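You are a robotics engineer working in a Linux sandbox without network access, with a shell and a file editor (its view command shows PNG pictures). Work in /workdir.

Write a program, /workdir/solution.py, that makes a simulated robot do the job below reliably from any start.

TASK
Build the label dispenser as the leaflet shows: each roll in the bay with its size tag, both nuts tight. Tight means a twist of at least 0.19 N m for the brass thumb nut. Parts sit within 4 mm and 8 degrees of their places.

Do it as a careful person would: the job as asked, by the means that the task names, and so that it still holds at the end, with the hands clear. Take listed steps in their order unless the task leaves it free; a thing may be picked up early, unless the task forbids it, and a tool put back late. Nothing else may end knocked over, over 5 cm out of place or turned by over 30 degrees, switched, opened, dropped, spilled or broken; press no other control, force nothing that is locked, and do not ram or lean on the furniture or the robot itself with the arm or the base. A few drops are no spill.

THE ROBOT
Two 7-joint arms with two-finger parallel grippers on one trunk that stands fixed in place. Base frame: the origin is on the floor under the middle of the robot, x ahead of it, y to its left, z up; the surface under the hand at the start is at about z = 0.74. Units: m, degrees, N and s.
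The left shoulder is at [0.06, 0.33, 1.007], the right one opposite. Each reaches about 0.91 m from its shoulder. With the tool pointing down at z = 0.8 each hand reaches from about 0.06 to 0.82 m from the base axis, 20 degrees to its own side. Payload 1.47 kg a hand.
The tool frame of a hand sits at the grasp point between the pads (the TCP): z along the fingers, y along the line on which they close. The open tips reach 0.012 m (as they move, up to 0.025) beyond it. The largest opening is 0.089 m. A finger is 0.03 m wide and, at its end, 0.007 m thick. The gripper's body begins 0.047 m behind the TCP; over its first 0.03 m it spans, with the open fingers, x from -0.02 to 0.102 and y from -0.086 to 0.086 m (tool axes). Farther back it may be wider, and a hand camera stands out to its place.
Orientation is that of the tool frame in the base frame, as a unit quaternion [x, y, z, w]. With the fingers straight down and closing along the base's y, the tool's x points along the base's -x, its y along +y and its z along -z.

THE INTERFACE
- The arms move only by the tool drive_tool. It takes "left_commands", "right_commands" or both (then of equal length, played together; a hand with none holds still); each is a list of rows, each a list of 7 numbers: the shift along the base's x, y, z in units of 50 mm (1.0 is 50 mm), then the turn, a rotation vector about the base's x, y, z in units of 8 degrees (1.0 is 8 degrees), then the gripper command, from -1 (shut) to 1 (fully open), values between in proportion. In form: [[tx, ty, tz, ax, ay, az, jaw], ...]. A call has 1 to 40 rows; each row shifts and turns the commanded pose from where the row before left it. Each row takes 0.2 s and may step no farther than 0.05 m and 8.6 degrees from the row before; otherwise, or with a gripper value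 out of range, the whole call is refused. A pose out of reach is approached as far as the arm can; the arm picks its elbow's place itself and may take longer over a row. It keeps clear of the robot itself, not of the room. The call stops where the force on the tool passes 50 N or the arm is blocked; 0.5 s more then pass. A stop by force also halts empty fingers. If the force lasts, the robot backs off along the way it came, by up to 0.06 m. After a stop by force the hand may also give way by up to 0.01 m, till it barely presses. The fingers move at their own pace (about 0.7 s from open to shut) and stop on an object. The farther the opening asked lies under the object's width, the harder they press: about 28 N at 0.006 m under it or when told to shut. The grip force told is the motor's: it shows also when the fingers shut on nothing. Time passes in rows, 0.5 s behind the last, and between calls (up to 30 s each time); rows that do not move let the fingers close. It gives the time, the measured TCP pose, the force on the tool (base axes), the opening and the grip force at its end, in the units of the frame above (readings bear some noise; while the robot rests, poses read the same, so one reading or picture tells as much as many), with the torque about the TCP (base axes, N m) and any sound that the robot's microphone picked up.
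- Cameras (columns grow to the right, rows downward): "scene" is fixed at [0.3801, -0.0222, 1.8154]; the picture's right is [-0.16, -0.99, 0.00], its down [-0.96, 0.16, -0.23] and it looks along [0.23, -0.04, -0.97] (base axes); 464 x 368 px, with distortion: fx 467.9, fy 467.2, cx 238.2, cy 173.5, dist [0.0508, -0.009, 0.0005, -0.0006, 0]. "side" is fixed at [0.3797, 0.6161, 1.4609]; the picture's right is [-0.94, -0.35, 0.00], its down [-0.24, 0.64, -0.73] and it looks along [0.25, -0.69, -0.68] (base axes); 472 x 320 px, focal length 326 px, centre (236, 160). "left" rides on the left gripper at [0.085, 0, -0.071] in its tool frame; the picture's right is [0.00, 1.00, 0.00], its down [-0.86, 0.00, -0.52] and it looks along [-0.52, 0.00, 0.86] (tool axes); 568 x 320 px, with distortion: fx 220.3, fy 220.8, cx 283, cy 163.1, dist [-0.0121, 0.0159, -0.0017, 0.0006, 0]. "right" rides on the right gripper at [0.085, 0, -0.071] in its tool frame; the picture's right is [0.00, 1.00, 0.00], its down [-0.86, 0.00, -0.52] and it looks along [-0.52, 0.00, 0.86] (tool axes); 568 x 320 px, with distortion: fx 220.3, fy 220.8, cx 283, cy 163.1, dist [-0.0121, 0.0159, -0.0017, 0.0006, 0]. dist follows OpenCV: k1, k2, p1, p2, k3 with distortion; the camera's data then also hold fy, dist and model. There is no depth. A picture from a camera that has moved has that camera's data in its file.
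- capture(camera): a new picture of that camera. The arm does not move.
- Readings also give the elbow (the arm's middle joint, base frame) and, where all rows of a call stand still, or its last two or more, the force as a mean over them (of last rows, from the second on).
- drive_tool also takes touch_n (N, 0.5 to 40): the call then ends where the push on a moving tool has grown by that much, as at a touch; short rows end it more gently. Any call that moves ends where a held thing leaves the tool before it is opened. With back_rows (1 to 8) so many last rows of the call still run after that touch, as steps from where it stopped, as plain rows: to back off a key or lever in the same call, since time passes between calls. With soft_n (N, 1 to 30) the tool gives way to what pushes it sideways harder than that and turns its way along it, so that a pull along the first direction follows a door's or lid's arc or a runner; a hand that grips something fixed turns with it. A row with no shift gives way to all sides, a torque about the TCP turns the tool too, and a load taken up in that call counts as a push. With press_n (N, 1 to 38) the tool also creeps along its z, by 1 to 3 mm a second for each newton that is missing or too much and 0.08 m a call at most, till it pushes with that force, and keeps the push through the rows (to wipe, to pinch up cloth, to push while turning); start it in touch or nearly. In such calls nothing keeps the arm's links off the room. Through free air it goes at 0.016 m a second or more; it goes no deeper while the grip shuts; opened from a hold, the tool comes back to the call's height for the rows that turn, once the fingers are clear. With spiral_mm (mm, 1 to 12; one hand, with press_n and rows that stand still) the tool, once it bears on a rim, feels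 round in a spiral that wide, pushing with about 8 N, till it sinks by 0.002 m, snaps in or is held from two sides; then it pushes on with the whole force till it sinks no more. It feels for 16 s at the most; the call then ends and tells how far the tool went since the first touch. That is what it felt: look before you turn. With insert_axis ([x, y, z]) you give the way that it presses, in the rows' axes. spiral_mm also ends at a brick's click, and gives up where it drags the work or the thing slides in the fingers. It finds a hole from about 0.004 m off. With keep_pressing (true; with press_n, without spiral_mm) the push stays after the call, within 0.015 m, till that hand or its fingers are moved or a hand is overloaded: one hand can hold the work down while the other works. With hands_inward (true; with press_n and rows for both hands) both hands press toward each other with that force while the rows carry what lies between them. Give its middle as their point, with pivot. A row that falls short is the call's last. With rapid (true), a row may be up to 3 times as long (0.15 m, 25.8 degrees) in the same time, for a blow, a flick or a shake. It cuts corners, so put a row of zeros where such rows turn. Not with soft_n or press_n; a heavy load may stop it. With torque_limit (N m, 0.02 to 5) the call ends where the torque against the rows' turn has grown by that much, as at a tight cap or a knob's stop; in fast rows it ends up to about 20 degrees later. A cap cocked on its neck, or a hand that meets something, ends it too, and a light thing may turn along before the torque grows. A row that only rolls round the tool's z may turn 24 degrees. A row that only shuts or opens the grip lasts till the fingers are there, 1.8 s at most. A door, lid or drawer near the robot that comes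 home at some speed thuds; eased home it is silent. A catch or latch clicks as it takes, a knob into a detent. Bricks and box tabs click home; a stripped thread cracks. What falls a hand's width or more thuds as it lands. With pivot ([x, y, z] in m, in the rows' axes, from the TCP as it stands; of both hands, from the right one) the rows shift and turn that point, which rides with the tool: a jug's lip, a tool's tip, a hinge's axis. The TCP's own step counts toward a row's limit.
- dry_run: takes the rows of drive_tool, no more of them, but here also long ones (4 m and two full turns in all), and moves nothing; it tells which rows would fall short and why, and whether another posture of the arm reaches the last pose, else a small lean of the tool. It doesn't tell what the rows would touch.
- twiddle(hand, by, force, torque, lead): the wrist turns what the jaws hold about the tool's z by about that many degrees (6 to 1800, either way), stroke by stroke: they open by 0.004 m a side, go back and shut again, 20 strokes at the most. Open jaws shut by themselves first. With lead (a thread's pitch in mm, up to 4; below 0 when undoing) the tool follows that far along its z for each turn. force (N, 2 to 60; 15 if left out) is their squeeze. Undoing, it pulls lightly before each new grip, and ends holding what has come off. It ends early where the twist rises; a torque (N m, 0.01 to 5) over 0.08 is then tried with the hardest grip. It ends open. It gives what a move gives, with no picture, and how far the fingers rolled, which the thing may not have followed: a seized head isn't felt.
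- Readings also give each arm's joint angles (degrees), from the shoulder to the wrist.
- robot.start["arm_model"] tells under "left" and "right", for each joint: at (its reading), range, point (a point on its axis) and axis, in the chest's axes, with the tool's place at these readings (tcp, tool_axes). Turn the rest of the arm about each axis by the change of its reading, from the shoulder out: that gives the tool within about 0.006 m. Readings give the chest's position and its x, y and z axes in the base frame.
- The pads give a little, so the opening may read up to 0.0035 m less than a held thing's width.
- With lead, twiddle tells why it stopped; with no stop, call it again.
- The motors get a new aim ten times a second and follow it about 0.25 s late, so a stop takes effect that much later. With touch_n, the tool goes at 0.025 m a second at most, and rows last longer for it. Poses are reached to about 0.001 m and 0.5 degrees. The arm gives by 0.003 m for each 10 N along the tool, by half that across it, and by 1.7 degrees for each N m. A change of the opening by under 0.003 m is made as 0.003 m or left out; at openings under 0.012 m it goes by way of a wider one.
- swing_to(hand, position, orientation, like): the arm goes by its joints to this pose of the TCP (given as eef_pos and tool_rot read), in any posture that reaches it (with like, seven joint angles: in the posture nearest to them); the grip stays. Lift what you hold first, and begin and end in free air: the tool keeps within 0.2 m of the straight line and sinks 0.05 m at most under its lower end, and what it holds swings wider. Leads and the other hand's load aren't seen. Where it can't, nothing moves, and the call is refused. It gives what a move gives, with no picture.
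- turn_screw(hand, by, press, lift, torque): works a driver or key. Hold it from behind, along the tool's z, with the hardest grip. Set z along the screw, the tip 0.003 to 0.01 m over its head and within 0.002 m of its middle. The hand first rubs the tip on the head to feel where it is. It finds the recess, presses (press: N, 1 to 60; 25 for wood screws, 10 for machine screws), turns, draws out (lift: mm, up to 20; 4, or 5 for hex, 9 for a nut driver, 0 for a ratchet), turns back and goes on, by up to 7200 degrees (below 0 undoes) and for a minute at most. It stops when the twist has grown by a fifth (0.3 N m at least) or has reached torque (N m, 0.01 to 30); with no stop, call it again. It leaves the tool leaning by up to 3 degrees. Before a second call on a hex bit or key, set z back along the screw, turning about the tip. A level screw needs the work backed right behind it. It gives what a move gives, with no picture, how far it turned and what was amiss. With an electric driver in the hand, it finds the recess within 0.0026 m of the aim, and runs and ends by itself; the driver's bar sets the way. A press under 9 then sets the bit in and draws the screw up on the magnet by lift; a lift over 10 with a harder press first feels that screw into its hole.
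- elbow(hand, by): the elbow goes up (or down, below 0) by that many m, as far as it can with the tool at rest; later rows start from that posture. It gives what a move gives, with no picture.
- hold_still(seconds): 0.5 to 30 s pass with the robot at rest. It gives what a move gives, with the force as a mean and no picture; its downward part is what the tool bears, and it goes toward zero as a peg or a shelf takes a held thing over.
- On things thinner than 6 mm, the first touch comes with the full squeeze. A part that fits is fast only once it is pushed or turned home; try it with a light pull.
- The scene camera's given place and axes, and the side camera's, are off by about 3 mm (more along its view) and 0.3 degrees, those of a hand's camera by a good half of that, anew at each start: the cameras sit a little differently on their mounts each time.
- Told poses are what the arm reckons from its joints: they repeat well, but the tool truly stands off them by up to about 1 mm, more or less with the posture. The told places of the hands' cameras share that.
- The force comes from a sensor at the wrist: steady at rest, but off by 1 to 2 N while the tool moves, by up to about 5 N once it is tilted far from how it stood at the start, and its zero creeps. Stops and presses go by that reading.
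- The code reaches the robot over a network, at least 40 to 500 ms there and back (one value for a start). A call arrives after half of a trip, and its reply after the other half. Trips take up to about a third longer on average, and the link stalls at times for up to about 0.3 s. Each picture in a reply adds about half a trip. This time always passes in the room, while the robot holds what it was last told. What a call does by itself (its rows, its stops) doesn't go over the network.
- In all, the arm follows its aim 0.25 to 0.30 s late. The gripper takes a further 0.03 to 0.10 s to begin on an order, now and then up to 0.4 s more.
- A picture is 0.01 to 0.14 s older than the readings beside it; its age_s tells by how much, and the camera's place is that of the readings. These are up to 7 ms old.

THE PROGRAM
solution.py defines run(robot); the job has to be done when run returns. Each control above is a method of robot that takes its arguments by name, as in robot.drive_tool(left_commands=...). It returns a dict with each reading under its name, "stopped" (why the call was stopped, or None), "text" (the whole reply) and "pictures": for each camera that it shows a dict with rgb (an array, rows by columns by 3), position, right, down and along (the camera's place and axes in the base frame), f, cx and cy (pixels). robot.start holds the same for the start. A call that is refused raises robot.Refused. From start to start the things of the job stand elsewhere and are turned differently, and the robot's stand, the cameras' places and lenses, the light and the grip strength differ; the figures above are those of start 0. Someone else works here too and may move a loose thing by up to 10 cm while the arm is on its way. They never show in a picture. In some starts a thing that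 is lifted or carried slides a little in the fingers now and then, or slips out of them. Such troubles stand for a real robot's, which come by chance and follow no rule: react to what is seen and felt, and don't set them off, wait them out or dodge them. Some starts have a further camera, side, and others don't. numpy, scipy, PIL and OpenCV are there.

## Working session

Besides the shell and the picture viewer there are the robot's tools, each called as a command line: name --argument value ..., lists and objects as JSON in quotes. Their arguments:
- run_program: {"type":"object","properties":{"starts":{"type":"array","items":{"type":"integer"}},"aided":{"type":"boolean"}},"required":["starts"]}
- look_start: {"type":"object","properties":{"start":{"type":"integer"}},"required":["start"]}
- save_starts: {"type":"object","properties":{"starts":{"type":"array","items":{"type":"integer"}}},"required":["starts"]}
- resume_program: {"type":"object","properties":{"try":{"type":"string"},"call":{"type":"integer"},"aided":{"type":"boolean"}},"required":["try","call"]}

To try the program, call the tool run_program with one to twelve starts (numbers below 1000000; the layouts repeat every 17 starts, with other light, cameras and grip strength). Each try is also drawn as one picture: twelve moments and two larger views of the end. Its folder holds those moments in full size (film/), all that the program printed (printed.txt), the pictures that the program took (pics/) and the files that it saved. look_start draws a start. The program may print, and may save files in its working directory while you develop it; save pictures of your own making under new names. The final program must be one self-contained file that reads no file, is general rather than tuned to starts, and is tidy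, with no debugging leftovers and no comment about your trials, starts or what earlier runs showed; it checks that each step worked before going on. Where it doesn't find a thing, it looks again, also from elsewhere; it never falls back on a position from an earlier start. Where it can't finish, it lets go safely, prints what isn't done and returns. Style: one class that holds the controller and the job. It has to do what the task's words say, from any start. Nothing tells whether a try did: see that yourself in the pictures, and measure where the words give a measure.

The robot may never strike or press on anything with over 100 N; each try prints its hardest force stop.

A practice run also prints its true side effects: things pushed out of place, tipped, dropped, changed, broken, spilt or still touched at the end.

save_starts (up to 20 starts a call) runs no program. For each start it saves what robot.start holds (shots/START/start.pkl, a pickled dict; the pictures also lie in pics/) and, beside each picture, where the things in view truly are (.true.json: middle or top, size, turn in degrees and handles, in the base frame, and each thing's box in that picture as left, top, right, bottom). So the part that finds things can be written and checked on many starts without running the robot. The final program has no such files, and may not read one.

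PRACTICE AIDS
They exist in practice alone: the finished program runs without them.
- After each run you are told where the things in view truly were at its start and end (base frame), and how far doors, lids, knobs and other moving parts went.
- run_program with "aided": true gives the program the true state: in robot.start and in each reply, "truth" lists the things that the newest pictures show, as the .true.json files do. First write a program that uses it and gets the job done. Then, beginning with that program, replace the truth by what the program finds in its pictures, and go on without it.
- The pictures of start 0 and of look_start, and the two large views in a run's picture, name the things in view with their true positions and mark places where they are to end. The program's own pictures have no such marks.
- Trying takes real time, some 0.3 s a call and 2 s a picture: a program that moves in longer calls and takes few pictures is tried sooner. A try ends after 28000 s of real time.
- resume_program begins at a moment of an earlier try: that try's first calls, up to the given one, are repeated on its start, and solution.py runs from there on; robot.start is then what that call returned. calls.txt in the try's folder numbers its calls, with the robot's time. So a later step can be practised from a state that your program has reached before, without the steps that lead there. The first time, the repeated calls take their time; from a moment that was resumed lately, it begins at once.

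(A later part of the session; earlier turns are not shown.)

View /workdir/v/a.png

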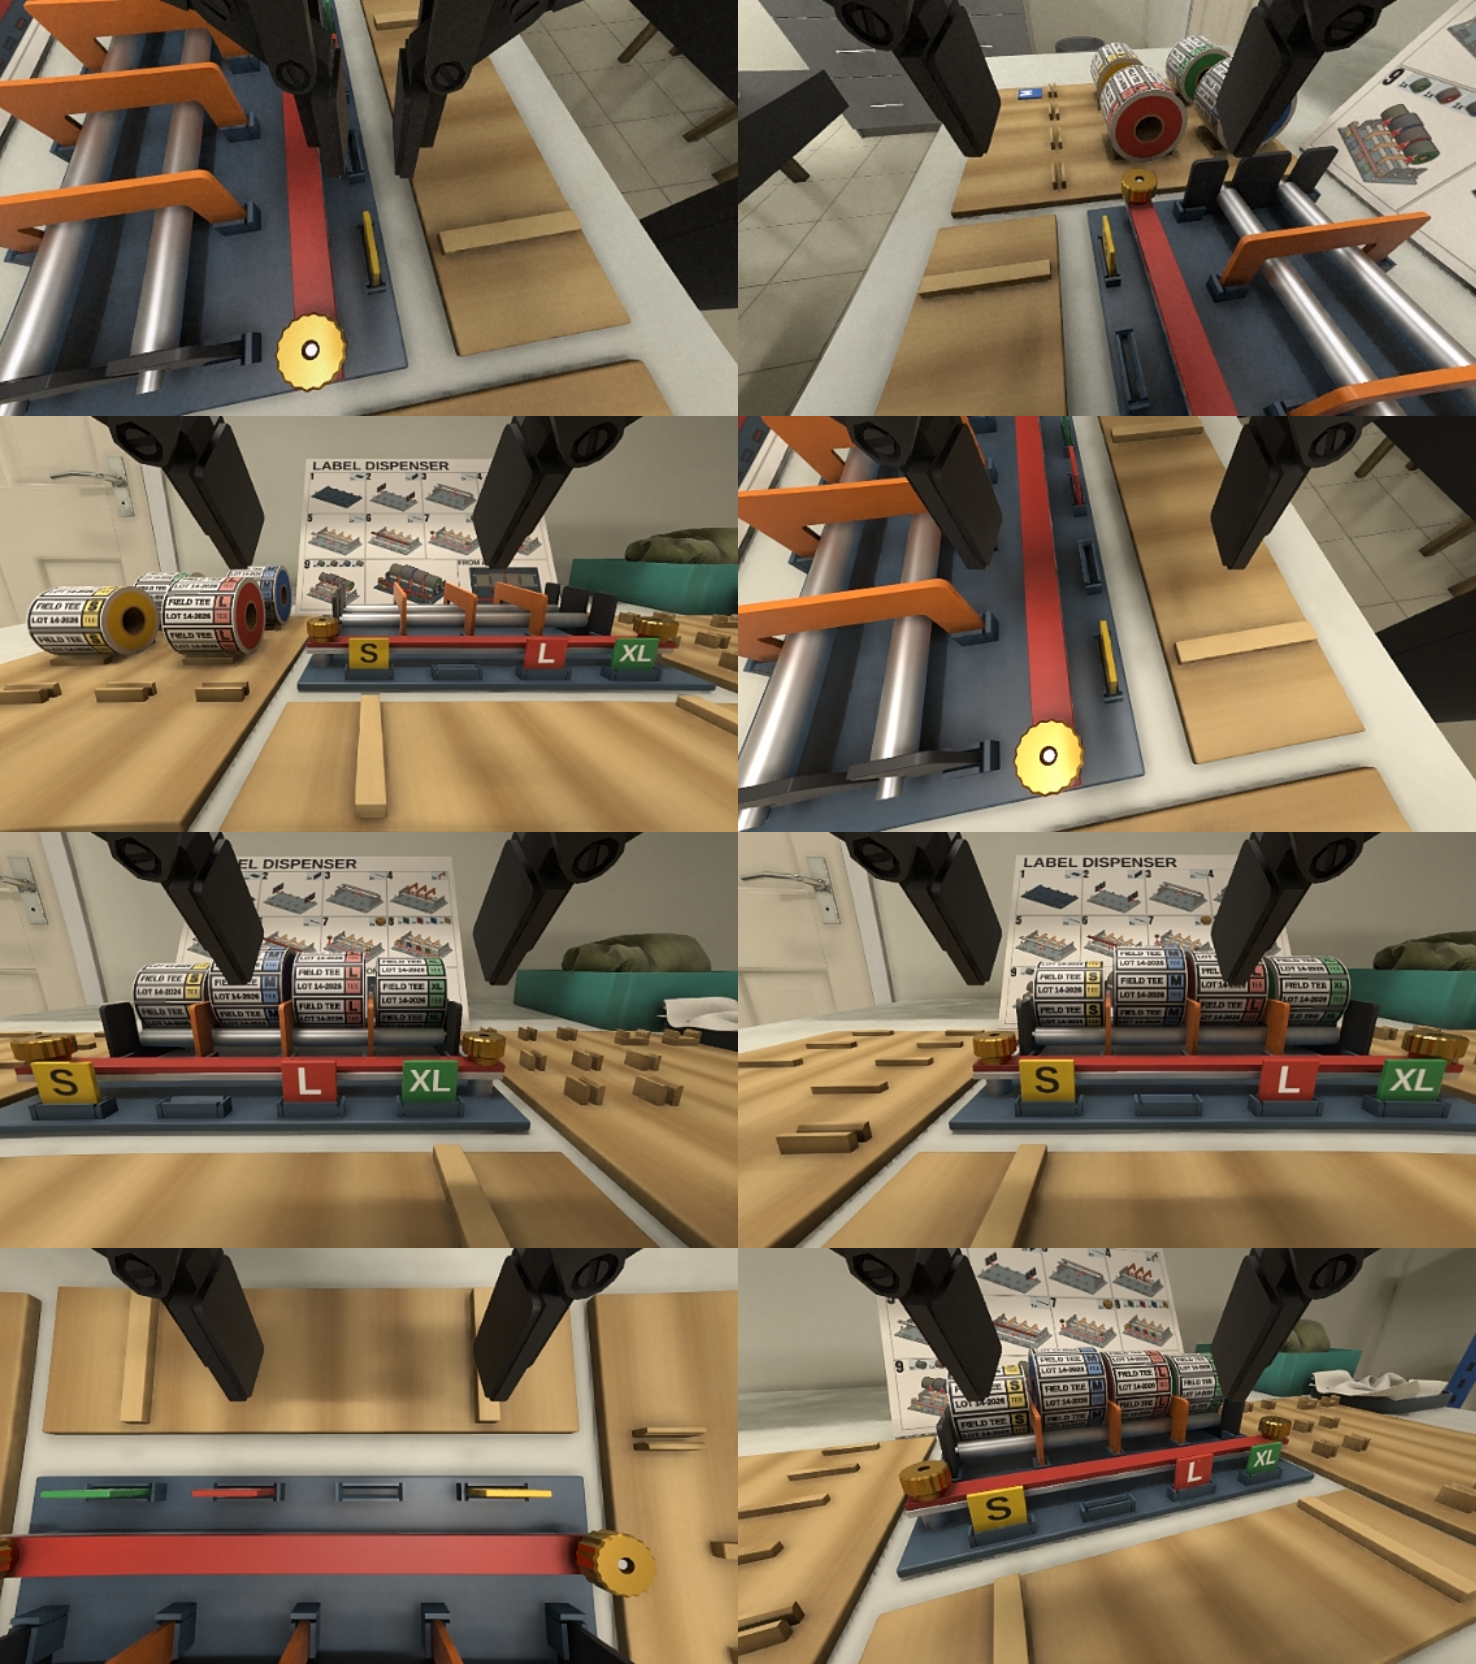

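```bash
cd /workdir && sed -n 80,200p runs/034*/log.txt | cut -c1-210
```

```text
c1021 p79  t2172 cpu  65   locate M tag e0.93 c0.98 s1.5 [414.  105.2 741.7] axis [-10.    0.6   0.1] moved 1.2
c1021 p79  t2172 cpu  70   plan M tag right 7.3 w30 o42 back0 tilt 14/0 at [  0.   3. -19.] PASS w3 at [0. 0. 4.] [340.   0. 890.]
c1027 p79  t2192 cpu  70   weight -0.4
c1028 p80  t2192 cpu  70   sight e0.93 c0.95 s0.8 [-0.  -0.2  0. ] mm [-0.   0.   0.1] deg
c1033 p80  t2203 cpu  70    short 2.3 F [-1.5 -0.4  1.3]
c1035 p80  t2205 cpu  70   clasped w29.5 off -0.3 {'yielding': np.False_} [0.  0.  0.1] mm [-0.1  0.   0.5] deg [-1.1, -0.2, 0.9] [0.06, -0.14, 0.03]
c1038 p80  t2209 cpu  70      stop swing_to right stopped (right hand): the held thing left the tool; the commanded pose z171.0 F [-1.9 -1.3 -0.2] T [0.12, -0.26, 0.0] w0.0
c1038 p80  t2211 cpu  70   SETBACK <run_path>.Setback: stopped (right hand): the held thing left the tool; the commanded pose is now the measured one | e0.93 c0.95 s0.8
c1051 p84  t2229 cpu  72   base [0. 0. 0.] mm [0. 0. 0.] deg e0.62 c0.92 s1.0
c1051 p84  t2229 cpu  72 ===== 13 M tag
c1057 p86  t2241 cpu  73   locate M tag e0.30 c0.01 s1.5 [374.6  81.9 769.6] axis [-9.6  1.4  2.6] moved 9.9
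c1057 p86  t2241 cpu  74   search M tag 2 None None None
c1066 p89  t2256 cpu  78   search M tag 5 e0.52 c0.46 s2.3 [422.4 -24.9 807.9] [ 1.2 -0.   9.9]
c1070 p91  t2265 cpu  78   locate M tag e0.46 c0.02 s1.5 [428.  -17.4 808.6] axis [-0.1  0.  10. ] moved 15.6
c1070 p91  t2265 cpu  80   search M tag 2 e0.62 c0.69 s0.6 [556.  -62.8 764.9] [-1.3  6.8  7.2]
c1074 p93  t2271 cpu  80   locate M tag e0.57 c0.22 s1.4 [550.2 -57.5 767.8] axis [6.3 1.1 7.7] moved 11.3
c1074 p93  t2271 cpu  82   search M tag 2 e0.72 c0.54 s0.8 [575.3 -70.6 757.8] [-0.1  3.2  9.5]
c1074 p93  t2271 cpu  83   plan M tag right 2.9 w30 o42 back0 tilt 15/0 at [  0. -19.  -1.]
c1077 p93  t2283 cpu  83   weight -0.2
c1078 p94  t2283 cpu  84   sight e0.45 c0.33 s0.4 [-0.6 -1.1  0.1] mm [-2.1  2.4 -1. ] deg
c1083 p94  t2295 cpu  84   SETBACK <run_path>.Setback: the fingers miss the M tag | e0.45 c0.33 s0.4
c1095 p98  t2315 cpu  86   base [0. 0. 0.] mm [0. 0. 0.] deg e0.70 c0.89 s1.0
c1095 p98  t2315 cpu  86 ===== 13 M tag
c1102 p100 t2328 cpu  86   locate M tag e0.42 c0.11 s0.8 [575.5 -69.9 756.8] axis [ 3.9 -0.   9.2] moved 3.8
c1102 p100 t2328 cpu  88   search M tag 2 None None None
c1110 p103 t2345 cpu  92   search M tag 5 e0.59 c0.59 s1.1 [715.6 -24.  820.6] [ 5.2 -4.6 -7.2]
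c1115 p105 t2356 cpu  92   locate M tag e0.39 c0.05 s0.8 [715.5 -24.3 820.1] axis [ 4.6  4.8 -7.5] moved 2.2
c1115 p105 t2356 cpu  93   search M tag 2 e0.81 c0.76 s0.5 [598.  -53.2 792. ] [-0.3 -5.9 -8.1]
c1124 p108 t2371 cpu 100   search M tag 9 e0.57 c0.57 s3.0 [565.3 -66.6 755.1] [ 1.1 -6.3  7.7]
c1133 p110 t2392 cpu 100   locate M tag e0.50 c0.29 s0.9 [556.6 -69.5 759.9] axis [5.4 2.3 8.1] moved 13.4
c1133 p110 t2392 cpu 102   search M tag 2 e0.77 c0.50 s0.5 [ 570.2 -168.9  746.3] [ 0.  10.  -0.1]
c1160 p122 t2437 cpu 109   search M tag 12 e0.64 c0.48 s3.1 [555.2 -65.4 748.4] [-0.3 -5.8  8.1]
c1167 p124 t2454 cpu 110   locate M tag e0.74 c0.58 s0.5 [558.2 -66.7 745.5] axis [ 5.2 -0.   8.5] moved 6.7
c1167 p124 t2454 cpu 111   search M tag 2 e0.80 c0.50 s0.6 [561.2 -66.6 759.4] [0.  3.7 9.3]
c1167 p124 t2454 cpu 114   plan M roll left 1.2 w76 o88 back0 tilt 15/0 at [9. 0. 0.] ASIDE [722. 200. 786.]
c1173 p126 t2467 cpu 114   locate M roll e0.86 c0.50 s0.7 [682.6 -67.3 809.4] axis [ -0.1 -10.   -0.2] moved 1.8
c1173 p126 t2467 cpu 117   search M roll 2 e0.85 c0.50 s0.7 [682.6 -67.9 809.5] [-2.4  9.7 -0. ]
c1177 p126 t2479 cpu 117   weight -0.5
c1178 p127 t2479 cpu 118   sight e0.88 c0.56 s0.5 [-0.2 -0.2  0. ] mm [ 0.  -0.  -0.1] deg
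c1184 p127 t2492 cpu 118   clasped w75.6 off -0.2 {'yielding': np.False_} [0.1 0.  0.2] mm [0. 0. 0.] deg [0.2, -0.3, 0.4] [0.0, -0.01, 0.07]
c1188 p127 t2506 cpu 118    short 13.3 F [0.5 0.1 0.8]
c1195 p129 t2516 cpu 118   locate M tag e0.89 c0.56 s0.6 [560.5 -65.1 744.4] axis [ 4.3 -0.   9. ] moved 6.4
c1195 p129 t2516 cpu 120   plan NONE
c1195 p129 t2516 cpu 120   drag right [567.4 -66.6 783. ] [-15.   0.   0.] [-16.   0.   0.]
c1201 p129 t2529 cpu 120    short 4.8 F [-1.  -0.1  0.8]
c1208 p131 t2544 cpu 121   locate M tag e0.86 c0.23 s0.6 [550.8 -64.3 744. ] axis [ 4.4 -0.1  9. ] moved 5.7
c1208 p131 t2544 cpu 122   search M tag 2 e0.61 c0.90 s0.4 [ 497.3 -184.7  825.4] [-8.7  0.1 -4.9]
c1215 p133 t2555 cpu 123   locate M tag e0.39 c0.05 s1.5 [ 495.2 -190.   830.7] axis [ 2.6 -2.4  9.4] moved 12.5
c1215 p133 t2555 cpu 124   search M tag 2 e0.82 c0.46 s1.0 [ 603.6 -206.7  825.4] [0.9 4.  9.1]
c1219 p135 t2563 cpu 125   locate M tag e0.44 c0.32 s1.4 [ 604.4 -206.9  824.4] axis [ 0.  10.   0.2] moved 4.5
c1219 p135 t2563 cpu 127   search M tag 2 e0.88 c0.52 s0.6 [562.1 -66.5 745.5] [-0.4 -4.1  9.1]
c1224 p137 t2571 cpu 127   locate M tag e0.83 c0.61 s0.6 [560.6 -66.2 744.6] axis [ 4.9 -0.   8.7] moved 4.2
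c1229 p139 t2577 cpu 128   locate M tag e0.91 c0.54 s0.6 [560.9 -66.8 744.3] axis [ 4.8 -0.1  8.8] moved 1.0
c1229 p139 t2577 cpu 130   plan NONE
c1229 p139 t2577 cpu 130   drag right [568.6 -68.4 782.4] [-15.   0.   0.] [-16.   0.   0.]
c1235 p139 t2590 cpu 130    short 5.2 F [-0.8  0.   0.9]
c1237 p139 t2597 cpu 130   SETBACK <run_path>.Setback: stopped in row 3 (right hand): the force on the tool changed by as much as was asked; the commanded pose now lies on the row's line, as far along as the to
c1249 p143 t2618 cpu 132   base [0. 0. 0.] mm [0. 0. 0.] deg e0.68 c0.94 s0.9
c1249 p143 t2618 cpu 132 ===== 13 M tag
c1255 p145 t2626 cpu 132   locate M tag e0.91 c0.66 s0.6 [560.2 -65.7 744.9] axis [ 4.6 -0.   8.9] moved 2.1
c1255 p145 t2626 cpu 134   plan NONE
c1255 p145 t2626 cpu 134   drag right [567.4 -67.2 783.3] [-15.   0.   0.] [-16.   0.   0.]
c1261 p145 t2640 cpu 134    short 4.3 F [-0.9  0.   0.4]
c1268 p147 t2655 cpu 135   locate M tag e0.86 c0.24 s0.6 [550.3 -64.4 744.4] axis [ 4.8 -0.1  8.8] moved 5.8
c1268 p147 t2655 cpu 136   search M tag 2 None None None
c1272 p149 t2661 cpu 137   locate M tag e0.78 c0.51 s0.7 [557.1 -64.8 747.7] axis [5.1 0.  8.6] moved 3.7
c1272 p149 t2661 cpu 139   plan M tag right 5.4 w30 o42 back0 tilt 15/14 at [  0. -18.  -6.]
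c1275 p149 t2668 cpu 139   weight -0.4
c1276 p150 t2668 cpu 139   sight e0.91 c0.48 s0.3 [ 0.2 -0.4 -0.1] mm [ 0.  -0.9 -0.1] deg
c1283 p150 t2680 cpu 139   SETBACK <run_path>.Setback: the fingers miss the M tag | e0.91 c0.48 s0.3
c1297 p154 t2702 cpu 141   base [0. 0. 0.] mm [0. 0. 0.] deg e0.69 c0.88 s1.1
c1297 p154 t2702 cpu 141 ===== 13 M tag
c1303 p156 t2713 cpu 142   locate M tag e0.82 c0.63 s0.6 [558.8 -66.  745.1] axis [ 4.3 -0.4  9. ] moved 5.6
c1303 p156 t2713 cpu 143   plan NONE
c1303 p156 t2713 cpu 144   drag right [565.6 -65.1 783.8] [-13.    7.5   0. ] [-13.9   8.    0. ]
c1309 p156 t2728 cpu 144    short 3.9 F [-0.7  0.2  0.6]
c1317 p158 t2744 cpu 144   locate M tag e0.64 c0.30 s0.6 [552.3 -55.5 744.7] axis [ 4.4 -0.   9. ] moved 8.2
c1317 p158 t2744 cpu 145   search M tag 2 e0.90 c0.76 s0.5 [561.3 -66.9 742.2] [ 0.  -0.7 10. ]
c1326 p160 t2758 cpu 146   locate M tag e0.96 c0.62 s0.4 [562.3 -67.2 739.8] axis [ 1.3 -0.2  9.9] moved 4.9
c1326 p160 t2758 cpu 147   search M tag 2 e0.60 c0.53 s1.0 [ 554.  -193.4  749.3] [ 0.1 -9.5 -3.1]
c1334 p163 t2775 cpu 153   search M tag 7 e0.54 c0.44 s1.3 [ 570.2 -206.2  748.3] [0.3 9.8 2.2]
c1341 p165 t2793 cpu 153   locate M tag e0.65 c0.41 s0.6 [ 570.5 -204.7  746.3] axis [10.  -0.1  0.3] moved 7.0
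c1341 p165 t2793 cpu 155   search M tag 2 e0.57 c0.63 s1.3 [551.9 -81.4 759.8] [ 2.2  9.6 -1.7]
c1346 p167 t2801 cpu 156   locate M tag e0.38 c0.39 s1.4 [553.3 -82.4 759.6] axis [ 9.4  2.8 -1.8] moved 2.2
c1346 p167 t2801 cpu 157   search M tag 2 e0.64 c0.38 s0.9 [565.1 -64.3 761.6] [-0.3 -2.7  9.6]
c1351 p169 t2808 cpu 158   locate M tag e0.56 c0.48 s1.0 [564.6 -64.5 761.4] axis [-2.6  1.1  9.6] moved 2.5
c1351 p169 t2808 cpu 160   search M tag 2 e0.54 c0.50 s0.9 [563.5 -65.  760.7] [-2.  -1.9  9.6]
c1360 p172 t2824 cpu 164   search M tag 5 e0.52 c0.43 s2.7 [563.7 -64.8 762.4] [-0.3 -2.   9.8]
c1365 p174 t2836 cpu 164   locate M tag e0.47 c0.33 s1.1 [563.3 -63.7 763.4] axis [-1.9 -0.3  9.8] moved 3.7
c1365 p174 t2836 cpu 166   search M tag 2 e0.63 c0.63 s0.7 [ 633.3 -189.2  772.9] [ 2.2  7.4 -6.3]
c1373 p176 t2852 cpu 167   locate M tag e0.34 c0.42 s0.9 [ 645.9 -190.6  769. ] axis [ 4.7 -6.7 -5.8] moved 17.2
c1373 p176 t2852 cpu 168   search M tag 2 e0.54 c0.46 s0.6 [566.8 -67.2 756.2] [-0.4 -7.2  7. ]
c1401 p188 t2902 cpu 176   search M tag 12 e0.59 c0.54 s2.5 [558.8 -67.3 747.3] [ 3.5 -3.1  8.8]
c1407 p190 t2917 cpu 177   locate M tag e0.57 c0.45 s0.6 [556.5 -70.9 744.4] axis [3.3 2.1 9.2] moved 11.6
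c1407 p190 t2917 cpu 178   search M tag 2 e0.60 c0.60 s0.4 [ 432.7 -106.8  788. ] [5.9 2.9 7.5]
c1414 p193 t2930 cpu 185   search M tag 9 e0.50 c0.48 s3.1 [571.4 -68.2 755.9] [-0.7 -9.  -4.4]
c1421 p195 t2947 cpu 185   locate M tag e0.55 c0.54 s1.2 [570.2 -68.5 759.7] axis [-7.9  0.  -6.1] moved 8.7
c1421 p195 t2947 cpu 187   search M tag 2 None None None
c1448 p207 t2990 cpu 197   search M tag 12 e0.68 c0.56 s3.5 [573.2 -65.8 750. ] [0.5 6.8 7.3]
c1457 p209 t3013 cpu 197   locate M tag e0.73 c0.52 s0.7 [574.  -64.8 749.5] axis [-7.2  0.6  6.9] moved 3.2
c1457 p209 t3013 cpu 199   search M tag 2 e0.60 c0.80 s0.4 [ 520.6 -191.6  808.5] [-0.2  0.1 10. ]
c1483 p221 t3056 cpu 206   search M tag 12 e0.71 c0.71 s0.6 [ 664.1 -215.5  756.4] [ 5.3 -8.4  1.1]
c1483 p221 t3056 cpu 206   SETBACK <run_path>.Setback: the M tag is nowhere to be seen | e0.57 c0.31 s2.7
c1495 p225 t3077 cpu 208   base [0. 0. 0.] mm [0. 0. 0.] deg e0.66 c0.90 s1.1
c1495 p225 t3077 cpu 208 ===== 13 M tag
c1503 p227 t3090 cpu 208   locate M tag e0.00 c0.60 s0.1 [ 669.6 -216.7  753.5] axis [-0.5 10.   0.7] moved 7.8
c1503 p227 t3090 cpu 209   search M tag 2 e0.59 c0.71 s0.4 [ 587.8 -111.7  789.5] [-4.6 -6.6 -5.9]
c1507 p229 t3097 cpu 210   locate M tag e0.24 c0.07 s1.4 [ 586.5 -112.4  791.2] axis [-2.9 -6.1  7.4] moved 5.6
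c1507 p229 t3097 cpu 211   search M tag 2 e0.57 c0.43 s0.8 [568.4 -65.5 759.2] [ 1.1 -6.3  7.7]
c1515 p231 t3111 cpu 212   locate M tag e0.61 c0.45 s0.8 [564.8 -68.2 756.2] axis [-7.5  1.1  6.5] moved 10.7
c1515 p231 t3111 cpu 214   search M tag 2 None None None
c1515 p231 t3111 cpu 214   sits False e0.69 c0.42 s0.7 [-0.3 -0.5 -8.7] mm [ -4.5 -44.5  -2.8] deg
c1515 p231 t3111 cpu 217   plan M tag right 5.5 w3 o15 back25 tilt 44/0 at [-0.  0.  9.]
c1520 p231 t3125 cpu 217   weight -1.0
c1521 p232 t3125 cpu 217   sight e0.59 c0.64 s0.4 [ 1.7  0.5 -1.1] mm [-0.4  0.3 -0.9] deg
c1530 p232 t3140 cpu 217   SETBACK <run_path>.Setback: the fingers miss the M tag | e0.59 c0.64 s0.4
c1542 p236 t3158 cpu 219   base [0. 0. 0.] mm [0. 0. 0.] deg e0.67 c0.88 s1.0
c1542 p236 t3158 cpu 219 ===== 13 M tag
c1546 p238 t3164 cpu 220   locate M tag e0.57 c0.41 s1.1 [571.2 -66.8 755.8] axis [-8.2  0.3  5.7] moved 12.5
c1546 p238 t3164 cpu 221   search M tag 2 e0.69 c0.65 s0.9 [559.7 -61.  762.6] [ 0.1 -2.1 -9.8]
c1546 p238 t3164 cpu 222   sits False e0.68 c0.34 s0.9 [-3.9  5.8 -1.5] mm [ 0.9 12.  -0. ] deg
```

```bash
cd /workdir && cat src/j_act.py
```

```text
    # ------------------------------------------------------------ finding a part again

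    def outline(self, part):
        corners = part.kind.model.corners
        return apply(part.pose, corners[spread_out(corners, 8)])

    def close_views(self, part, earlier=(), facing=None):
        """Pictures of a part from two sides; the first along a line, if one is given."""
        hand, views = self.nearer_hand(part.pose[:3, 3]), []
        for line in (facing, None):
            views.append(self.look_at(hand, self.outline(part), .135 + .5 * part.kind.model.radius, hiding=self.shapes([part]),
                                      earlier=[view.pose[:3, 3] for view in (*earlier, *views)], facing=line))
        return views

    def fit_closely(self, part, views):
        """Fits a part near its noted pose. One that is too small to tell from afar is tried in all ways to lie."""
        kind, guesses = part.kind, [part.pose]
        if kind.round and kind.model.radius < .02:
            place = self.fit_loose(part, views, part.pose).pose[:3, 3]
            guesses += [pose(place)] + [pose(place, turn(Z, yaw) @ kind.rests[1]) for yaw in range(0, 180, 20)]
        return max((self.fit_loose(part, views, T) for T in guesses), key=lambda fit: fit.quality)

    def note_place(self, part, views):
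        """Notes that a part has been seen. If it stands where its like was noted, that one is now the one to look for."""
        if part.seen is None or outline_gap(part.kind, part.pose, part.seen) > .008:
            for twin in self.neighbours(part, part.pose[:3, 3], .04):
                if twin.kind.name == part.kind.name and outline_gap(part.kind, part.pose, twin.pose) < .015:
                    twin.pose = twin.seen = part.seen
            self.map_table(views)
        part.seen = part.pose

    def locate(self, part):
        """Looks closely at a part. If it is not where it was last seen, searches round that place and then the whole table."""
        views, near, face = [], None, None
        for attempt in range(6):
            if part.pose is not None:
                aim, close = part.pose, self.close_views(part, views[-2:] if face is None else (), face)
                near = near or (np.r_[aim[:2, 3], self.table + .02], (.17, .17))
                views, fit = views[-6:] + close, self.fit_closely(part, close)
                astray = part.seen is None or outline_gap(part.kind, fit.pose, part.seen) > .008
                if astray or face is not None or not beyond_doubt(fit):
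                    found = self.search(part, close, (aim[:3, 3], (.17, .17)))
                    fit = found if found and found.quality > fit.quality - .1 * (not convincing(fit)) else fit
                    if part.kind.lettered:  # seen edge on, a tag shows neither its letter nor how it leans in its plane
                        fit = self.fit_loose(part, close, letter_up(views, fit.pose, self.shapes([part])))
                        unread = attempt < 2 and not any(shows_face(view, fit.pose, self.shapes([part])) for view in close)
                        face = fit.pose[:3, 1] if unread else None
                if convincing(fit):
                    part.pose = fit.pose
                    if np.linalg.norm(gap(aim, fit.pose)[:3]) > .03 or face is not None:
                        continue
                    if beyond_doubt(fit) or attempt > 2:
                        self.note_place(part, close)
                        return close
            if near and attempt in (0, 1, 3):
                area, views = near, views[-6:] + self.scan([near], .27, 3, views)
            else:
                area = self.work_area()[0], (.3, .65)
                views = self.scan(self.table_areas() + [(apply(self.base.pose, .02 * Z), (.1, .15))], .24, 2, views)
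            fit = self.search(part, views, area)
            part.pose = fit.pose if fit else None
        raise Setback('the %s is nowhere to be seen' % part.kind.name)

    def review(self, part, views):
        """Makes sure that the loose parts round a part are still where they were."""
        for other in self.neighbours(part, part.pose[:3, 3], .1):
            fit = self.fit_loose(other, views, other.pose)
            if fit.seen > .9 and (not convincing(fit) or np.linalg.norm(gap(other.pose, fit.pose)[:3]) > .005):
                self.locate(other)

    # ------------------------------------------------------------ taking and leaving

    def feel(self, hand, target, force=4.5):
        """Goes straight to a pose by feel. Tells how far short of it the hand has touched something."""
        way = (target - self.tool(hand))[:3, 3]
        last = shifted(target, -.006 * unit(way))
        if np.linalg.norm(way) < .009 or not self.drive(hand, last, step=.0035, wait=0, touch_n=force):
            self.drive(hand, target, step=.0015, wait=0, touch_n=force)
        return (target - self.tool(hand))[:3, 3] @ unit(way)

    def feel_round(self, hand, target):
        """Lets a held part that bears on a rim feel for its way down. Tells how far short of a pose it ends."""
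        self.drive(hand, wait=2, press_n=8, spiral_mm=3, insert_axis=[0, 0, -1])
        way = (target - self.tool(hand))[:3, 3]
        return -way[2] if np.linalg.norm(way[:2]) < (6 if self.held[hand].kind.threaded else 3.5) * MM else np.inf

    def come_down(self, hand, target):
        """Goes exactly over a pose, then down to it by feel."""
        self.glide(hand, shifted(target, (self.tool(hand) - target)[2, 3] * Z), exact=True)
        return self.feel(hand, target)

    def rise(self, hand, height):
        """Draws a hand straight up, gently at first."""
        stopped = self.drive(hand, shifted(self.tool(hand), height * Z), step=.005, wait=0, touch_n=14)
        if stopped:
            raise Setback(stopped)

    def weight(self, hand):
        """The downward force on a hand at rest."""
        return -self.note(self.robot.hold_still(seconds=.5))[hand + '_wrist_force'][2]

    def gripping(self, hand, width):
        return max(width - 5, 1.2) < self.opening(hand) < width + 2.5

    def check_hold(self, hand):
        part = self.held[hand]
        if not self.gripping(hand, part.width):
            raise Setback('the %s has slipped out of the fingers' % part.kind.name)

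    def sight(self, part, take, views):
        """Corrects a stance by a last look from the hand that waits near the part. Gives the tool pose to go to."""
        kind, view = part.kind, self.look(take.hand)
        fit = self.fit(part, views + [view], part.pose, loose_spread(kind))
        known = self.shapes([part]) + self.fixed_shapes()
        last = judge(kind, [view], fit.pose, known)
        if last.seen > .15 and last.quality < .15 or outline_gap(kind, fit.pose, part.pose) > .012:
            raise Setback('the %s has been moved' % kind.name)
        own = [dulled(view) if kind.glossy else view]
        across = (take.pose @ take.grip)[:3, 1]
        spread = [.4 * MM, .4 * MM, .4 * MM * abs(across[2]) + 1e-6] + [1e-6] * 3
        T = refine(kind, own, fit.pose, known, spread, reaches=((1.5, 1.2, 1, .8),)).pose
        T = shifted(fit.pose, across * np.clip(across @ (T - fit.pose)[:3, 3], -2 * MM, 2 * MM))
        take.pose = nearest_twin(kind, settled(kind, T), take.pose)
        return take.pose @ take.grip

    def clasp(self, part, take, yielding=False):
        """Shuts the fingers on a part, which from then on counts as held. A yielding hand lines itself up with the part."""
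        hand, hold = take.hand, inverse(take.grip)
        hold[[0, 2], 3] = (inverse(self.tool(hand)) @ take.pose)[[0, 2], 3]
        self.drive(hand, opening=0, **({'wait': 8, 'soft_n': 1} if yielding else {}))
        if not self.gripping(hand, take.width):
            self.failed.append(self.tool(hand))
            self.drive(hand, opening=take.opening)
            raise Setback('the fingers miss the %s' % part.kind.name)
        self.held = {hand: part, OTHER[hand]: None}
        part.hold, part.width = hold, take.width

    def pick(self, part, take, views):
        """Takes a part. Where the fingertips must come close to what it lies on, they feel for that first."""
        hand, back = take.hand, pose(-take.back * Z)
        self.travel(hand, take.pose @ take.grip @ back, down=False)
        self.drive(hand, opening=take.opening, wait=2)
        unloaded, target = self.weight(hand), self.sight(part, take, views)
        short = self.come_down(hand, target @ back)
        if take.back and short < 2.5 * MM:
            short = self.feel(hand, target)
        if short < 2.5 * MM and headroom(self.ground(1, [part]), target[None], hand_model(take.width).fingers)[0] < 2 * MM:
            growth = max(fingertip(take.width) - fingertip(take.opening), 0) * MM
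            if short < .5 * MM:
                self.feel(hand, target @ pose((growth + 2 * MM) * Z), 3)
            self.drive(hand, self.tool(hand) @ pose(-(growth + .3 * MM) * Z), step=.002)
            short = (target - self.tool(hand))[:3, 3] @ target[:3, 2]
        if short > 2.5 * MM:
            self.failed.append(target)
            raise Setback('the fingers touch something on the way to the %s' % part.kind.name)
        slotted = take.width < 5 and abs(part.pose[2, 2]) > .9  # a plate jams in its slot if it is gripped askew
        self.clasp(part, take, yielding=slotted)
        gripped = self.tool(hand)
        self.rise(hand, .03)
        self.check_hold(hand)
        if slotted and self.weight(hand) - unloaded > HEAVY:
            self.failed.append(gripped)
            self.drive(hand, gripped, step=.003, touch_n=14)
            self.let_go(hand, take.opening)
            self.rise(hand, .04)
            raise Setback('the %s sticks in its holder' % part.kind.name)

    def pass_over(self, move):
        """Gives a held part to the other hand, in the air."""
        part, giver, hand = move.part, move.take.hand, move.leave.hand
        twin = inverse(move.meeting[0]) @ move.meeting[1]
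        take = Record(**{**vars(move.leave), 'opening': max(move.leave.width + 12, 15)})

        def tool(back):
            return part.pose @ twin @ take.grip @ pose(-back * Z)

        self.travel(giver, move.meeting[0] @ move.take.grip)
        self.check_hold(giver)
        self.travel(hand, tool(STANDOFF))
        self.drive(hand, opening=take.opening, wait=2)
        try:
            for back in (.08, .04):
                self.glide(hand, tool(back))
                self.measure_hold(giver, HANDS)
                if not hands_clear(inverse(part.hold), part.width, twin @ take.grip, take.width, 0):
                    raise Setback('the %s has slid in the fingers' % part.kind.name)
            take.pose = part.pose @ twin
            target = self.sight(part, take, self.steady_views([giver]))
            self.glide(hand, target @ pose(-.03 * Z), exact=True)
            if self.feel(hand, target, 3) > 2.5 * MM:
                raise Setback('the fingers touch something on the way to the %s' % part.kind.name)
            self.clasp(part, take)
            self.drive(giver, opening=min(move.take.width + 12, WIDEST), wait=2)
        finally:
            empty = giver if self.held[hand] else hand
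            self.drive(empty, self.tool(empty) @ pose(-.12 * Z), step=.015)
        self.check_hold(hand)

    def drag(self, part):
        """Slides a part that no hand can get at into the open, with shut fingers pressed on it."""
        hand, tool, shift, spare = self.plan_drag(part)
        self.travel(hand, tool, down=False)
        self.drive(hand, opening=0)
        self.come_down(hand, shifted(tool, -.006 * Z))
        strokes = [(shift + spare, 16), (-spare, 6)] if spare.any() else [(shift, 16)]
        rows = [[0] * 6 + [-1]] * 4 + [[*(way / count / .05).tolist(), 0, 0, 0, -1]
                                       for way, count in strokes for _ in range(count)]
        self.note(self.robot.drive_tool(**{hand + '_commands': rows}, press_n=12 if spare.any() else 5, soft_n=10))
        self.rise(hand, .04)
        part.pose = shifted(part.pose, shift)
        self.map_table(self.locate(part))

    def watch(self, hand):
        """Takes the free hand to where it sees the side of what a hand holds, or the nearer end of a long part.

        Tells which cameras see it now."""
        part, other = self.held[hand], OTHER[hand]
        points = self.outline(part)
        towards = points[:, 1] * np.sign(self.arms[other].points[0, 1])
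        hiding = self.shapes() + [(self.hand(hand).whole, self.tool(hand), 0)]
        try:
            self.turn_to(other, points[towards > towards.max() - .12], .17, hiding=hiding, facing=self.tool(hand)[:3, 1])
        except Setback:
            return [hand]
        return HANDS

    def steady_views(self, cameras):
        """Pictures whose places are corrected by the base."""
        views = [self.look(camera) for camera in cameras]
        parts = [(p.kind.model, p.pose, 1.5 * MM) for p in self.parts if p.pose is not None]
        for view in views:
            anchor(view, self.base, parts)
        return views

    def measure_hold(self, hand, cameras):
        """Finds how a part really sits in the fingers. Tells how far that is from what was thought."""
        self.check_hold(hand)
        part, tool, views = self.held[hand], self.tool(hand), self.steady_views(cameras)
        kind, frame = part.kind, tool[:3, :3]
        known = self.shapes() + self.fixed_shapes()
        red = kind.name == 'red strip'  # by brightness alone, its ends are easily taken for the base's edge below them
        views = [dulled(view) for view in views] if kind.glossy or red else views
        rock = .2 if part.width == kind.width else 2  # a part that is held by its edges can sit askew
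        spread = np.array([1.5 * MM, .7 * MM, 1.5 * MM, rock * DEG, 1.5 * DEG, .2 * DEG])

        def better(best, T, shift, swing):
            T = shaken(kind, views, T, known, [shift * MM, 0, shift * MM, 0, swing * DEG, 0], self.rng, frame)
            fit = refine(kind, views, T, known, spread, frame)
            if kind.model.radius > .1:
                fit = refine(kind, views, slid(kind, views, fit.pose, known, 3 * shift * MM), known, spread, frame)
            return fit if fit.edges > best.edges + .04 / np.clip(fit.seen, .1, 1) and fit.colour > best.colour - .05 else best

        best = refine(kind, views, part.pose, known, spread * (1 if len(views) > 1 else .2), frame, ((2, 1.5, 1.2), (1, .8, .7)))
        for shift, swing in ((2, 2), (5, 5), (8, 14)):
            best = better(best, part.pose, shift, swing)
        if best.edges < .65 or best.colour < .5:
            wide = np.array([.02, 0, .02, 0, min(40 * DEG, .03 / kind.model.radius), 0])
            guesses = scattered(part.pose[None], wide, 4000, self.rng, frame)
            for T in best_poses(kind, views, [open_pixels(view, []) for view in views], guesses, wide / 5, self.rng, 3, frame):
                best = better(best, T, 3, 3)
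        if best.edges < .35:
            return 0
        if red:
            best = refine(kind, views, slid(kind, views, best.pose, known, .012), known, spread, frame, ((1, .8, .7),))
        error = gap(part.pose, best.pose)
        pitch = error[3:] @ frame[:, 1]
        if abs(pitch) * kind.model.radius < MM:
            error[3:] -= pitch * frame[:, 1]
        part.pose = nudged(part.pose, error)
        part.hold = inverse(tool) @ part.pose
        return np.linalg.norm(error[:3]) + np.linalg.norm(error[3:]) * kind.model.radius

    def let_go(self, hand, opening):
        part = self.held[hand]
        self.held[hand] = part.hold = None
        self.drive(hand, opening=opening, wait=2)

    def set_down(self, hand, stance):
        """Lowers a held part till it rests, and leaves it there."""
        part = self.held[hand]
        self.travel(hand, stance.pose @ inverse(part.hold), down=False)
        self.check_hold(hand)
        self.feel(hand, shifted(stance.pose, -.012 * Z) @ inverse(part.hold), 3.5)
        self.let_go(hand, stance.opening)
        self.rise(hand, .03)

    def insert(self, hand, stance):
        """Lowers a held part into its seat and leaves it there. Tells which cameras see it."""
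        part, goal = self.held[hand], stance.pose

        def tool(height):
            return shifted(goal, height * Z) @ inverse(part.hold)

        hover = part.kind.entry + .005
        self.travel(hand, tool(hover), down=False)
        self.check_hold(hand)
        if self.feel(hand, tool(hover + .004)) > 2 * MM:
            self.rise(hand, .02)
        cameras = self.watch(hand)
        for attempt in range(5):
            for _ in range(3):
                change = self.measure_hold(hand, cameras)
                model = self.hand(hand)
                if headroom(self.ground(0), tool(0)[None], np.vstack([model.fingers, model.body]))[0] < -2.5 * MM:
                    raise Setback('the %s has slid too far in the fingers' % part.kind.name)
                self.glide(hand, tool(max(hover, part.pose[2, 3] - goal[2, 3])), exact=True, step=.01)
                if change < 2 * MM:
                    break
            enough = np.clip(part.kind.entry / 2, 4 * MM, (4 + 3 * attempt) * MM)
            self.glide(hand, tool(hover), exact=True, step=.01)
            if (self.feel(hand, tool(-1.5 * MM), 8 + attempt) < enough or
                    attempt and self.feel_round(hand, tool(-1.5 * MM)) < enough):
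                self.let_go(hand, stance.opening)
                self.rise(hand, .04)
                return cameras
            self.check_hold(hand)
            self.rise(hand, goal[2, 3] + hover + .006 - part.pose[2, 3])
        self.rise(hand, .04)
        raise Setback('the %s does not go into its seat' % part.kind.name)

    def carry(self, move, views):
        """Makes a planned move. A part that won't go where it should is put back where it came from."""
        try:
            self.pick(move.part, move.take, views)
            if move.meeting:
                self.pass_over(move)
            return (self.set_down if move.aside else self.insert)(move.leave.hand, move.leave)
        except Setback:
            if self.held[move.take.hand] and self.gripping(move.take.hand, move.part.width):
                self.set_down(move.take.hand, move.take)
            raise

    def recover(self):
        """Opens the hands after a setback, low down if one still holds something, and draws them clear."""
        for hand, part in self.held.items():
            if part:
                if self.gripping(hand, part.width):
                    self.feel(hand, shifted(self.tool(hand), -.3 * Z))
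                self.let_go(hand, min(max(part.width + 12, 20), WIDEST))
                part.pose = shifted(part.pose, (self.table + .025 - part.pose[2, 3]) * Z)
            if not self.in_free_air(hand, self.tool(hand)[None])[0]:
                self.drive(hand, shifted(self.tool(hand), .05 * Z), step=.01)
```

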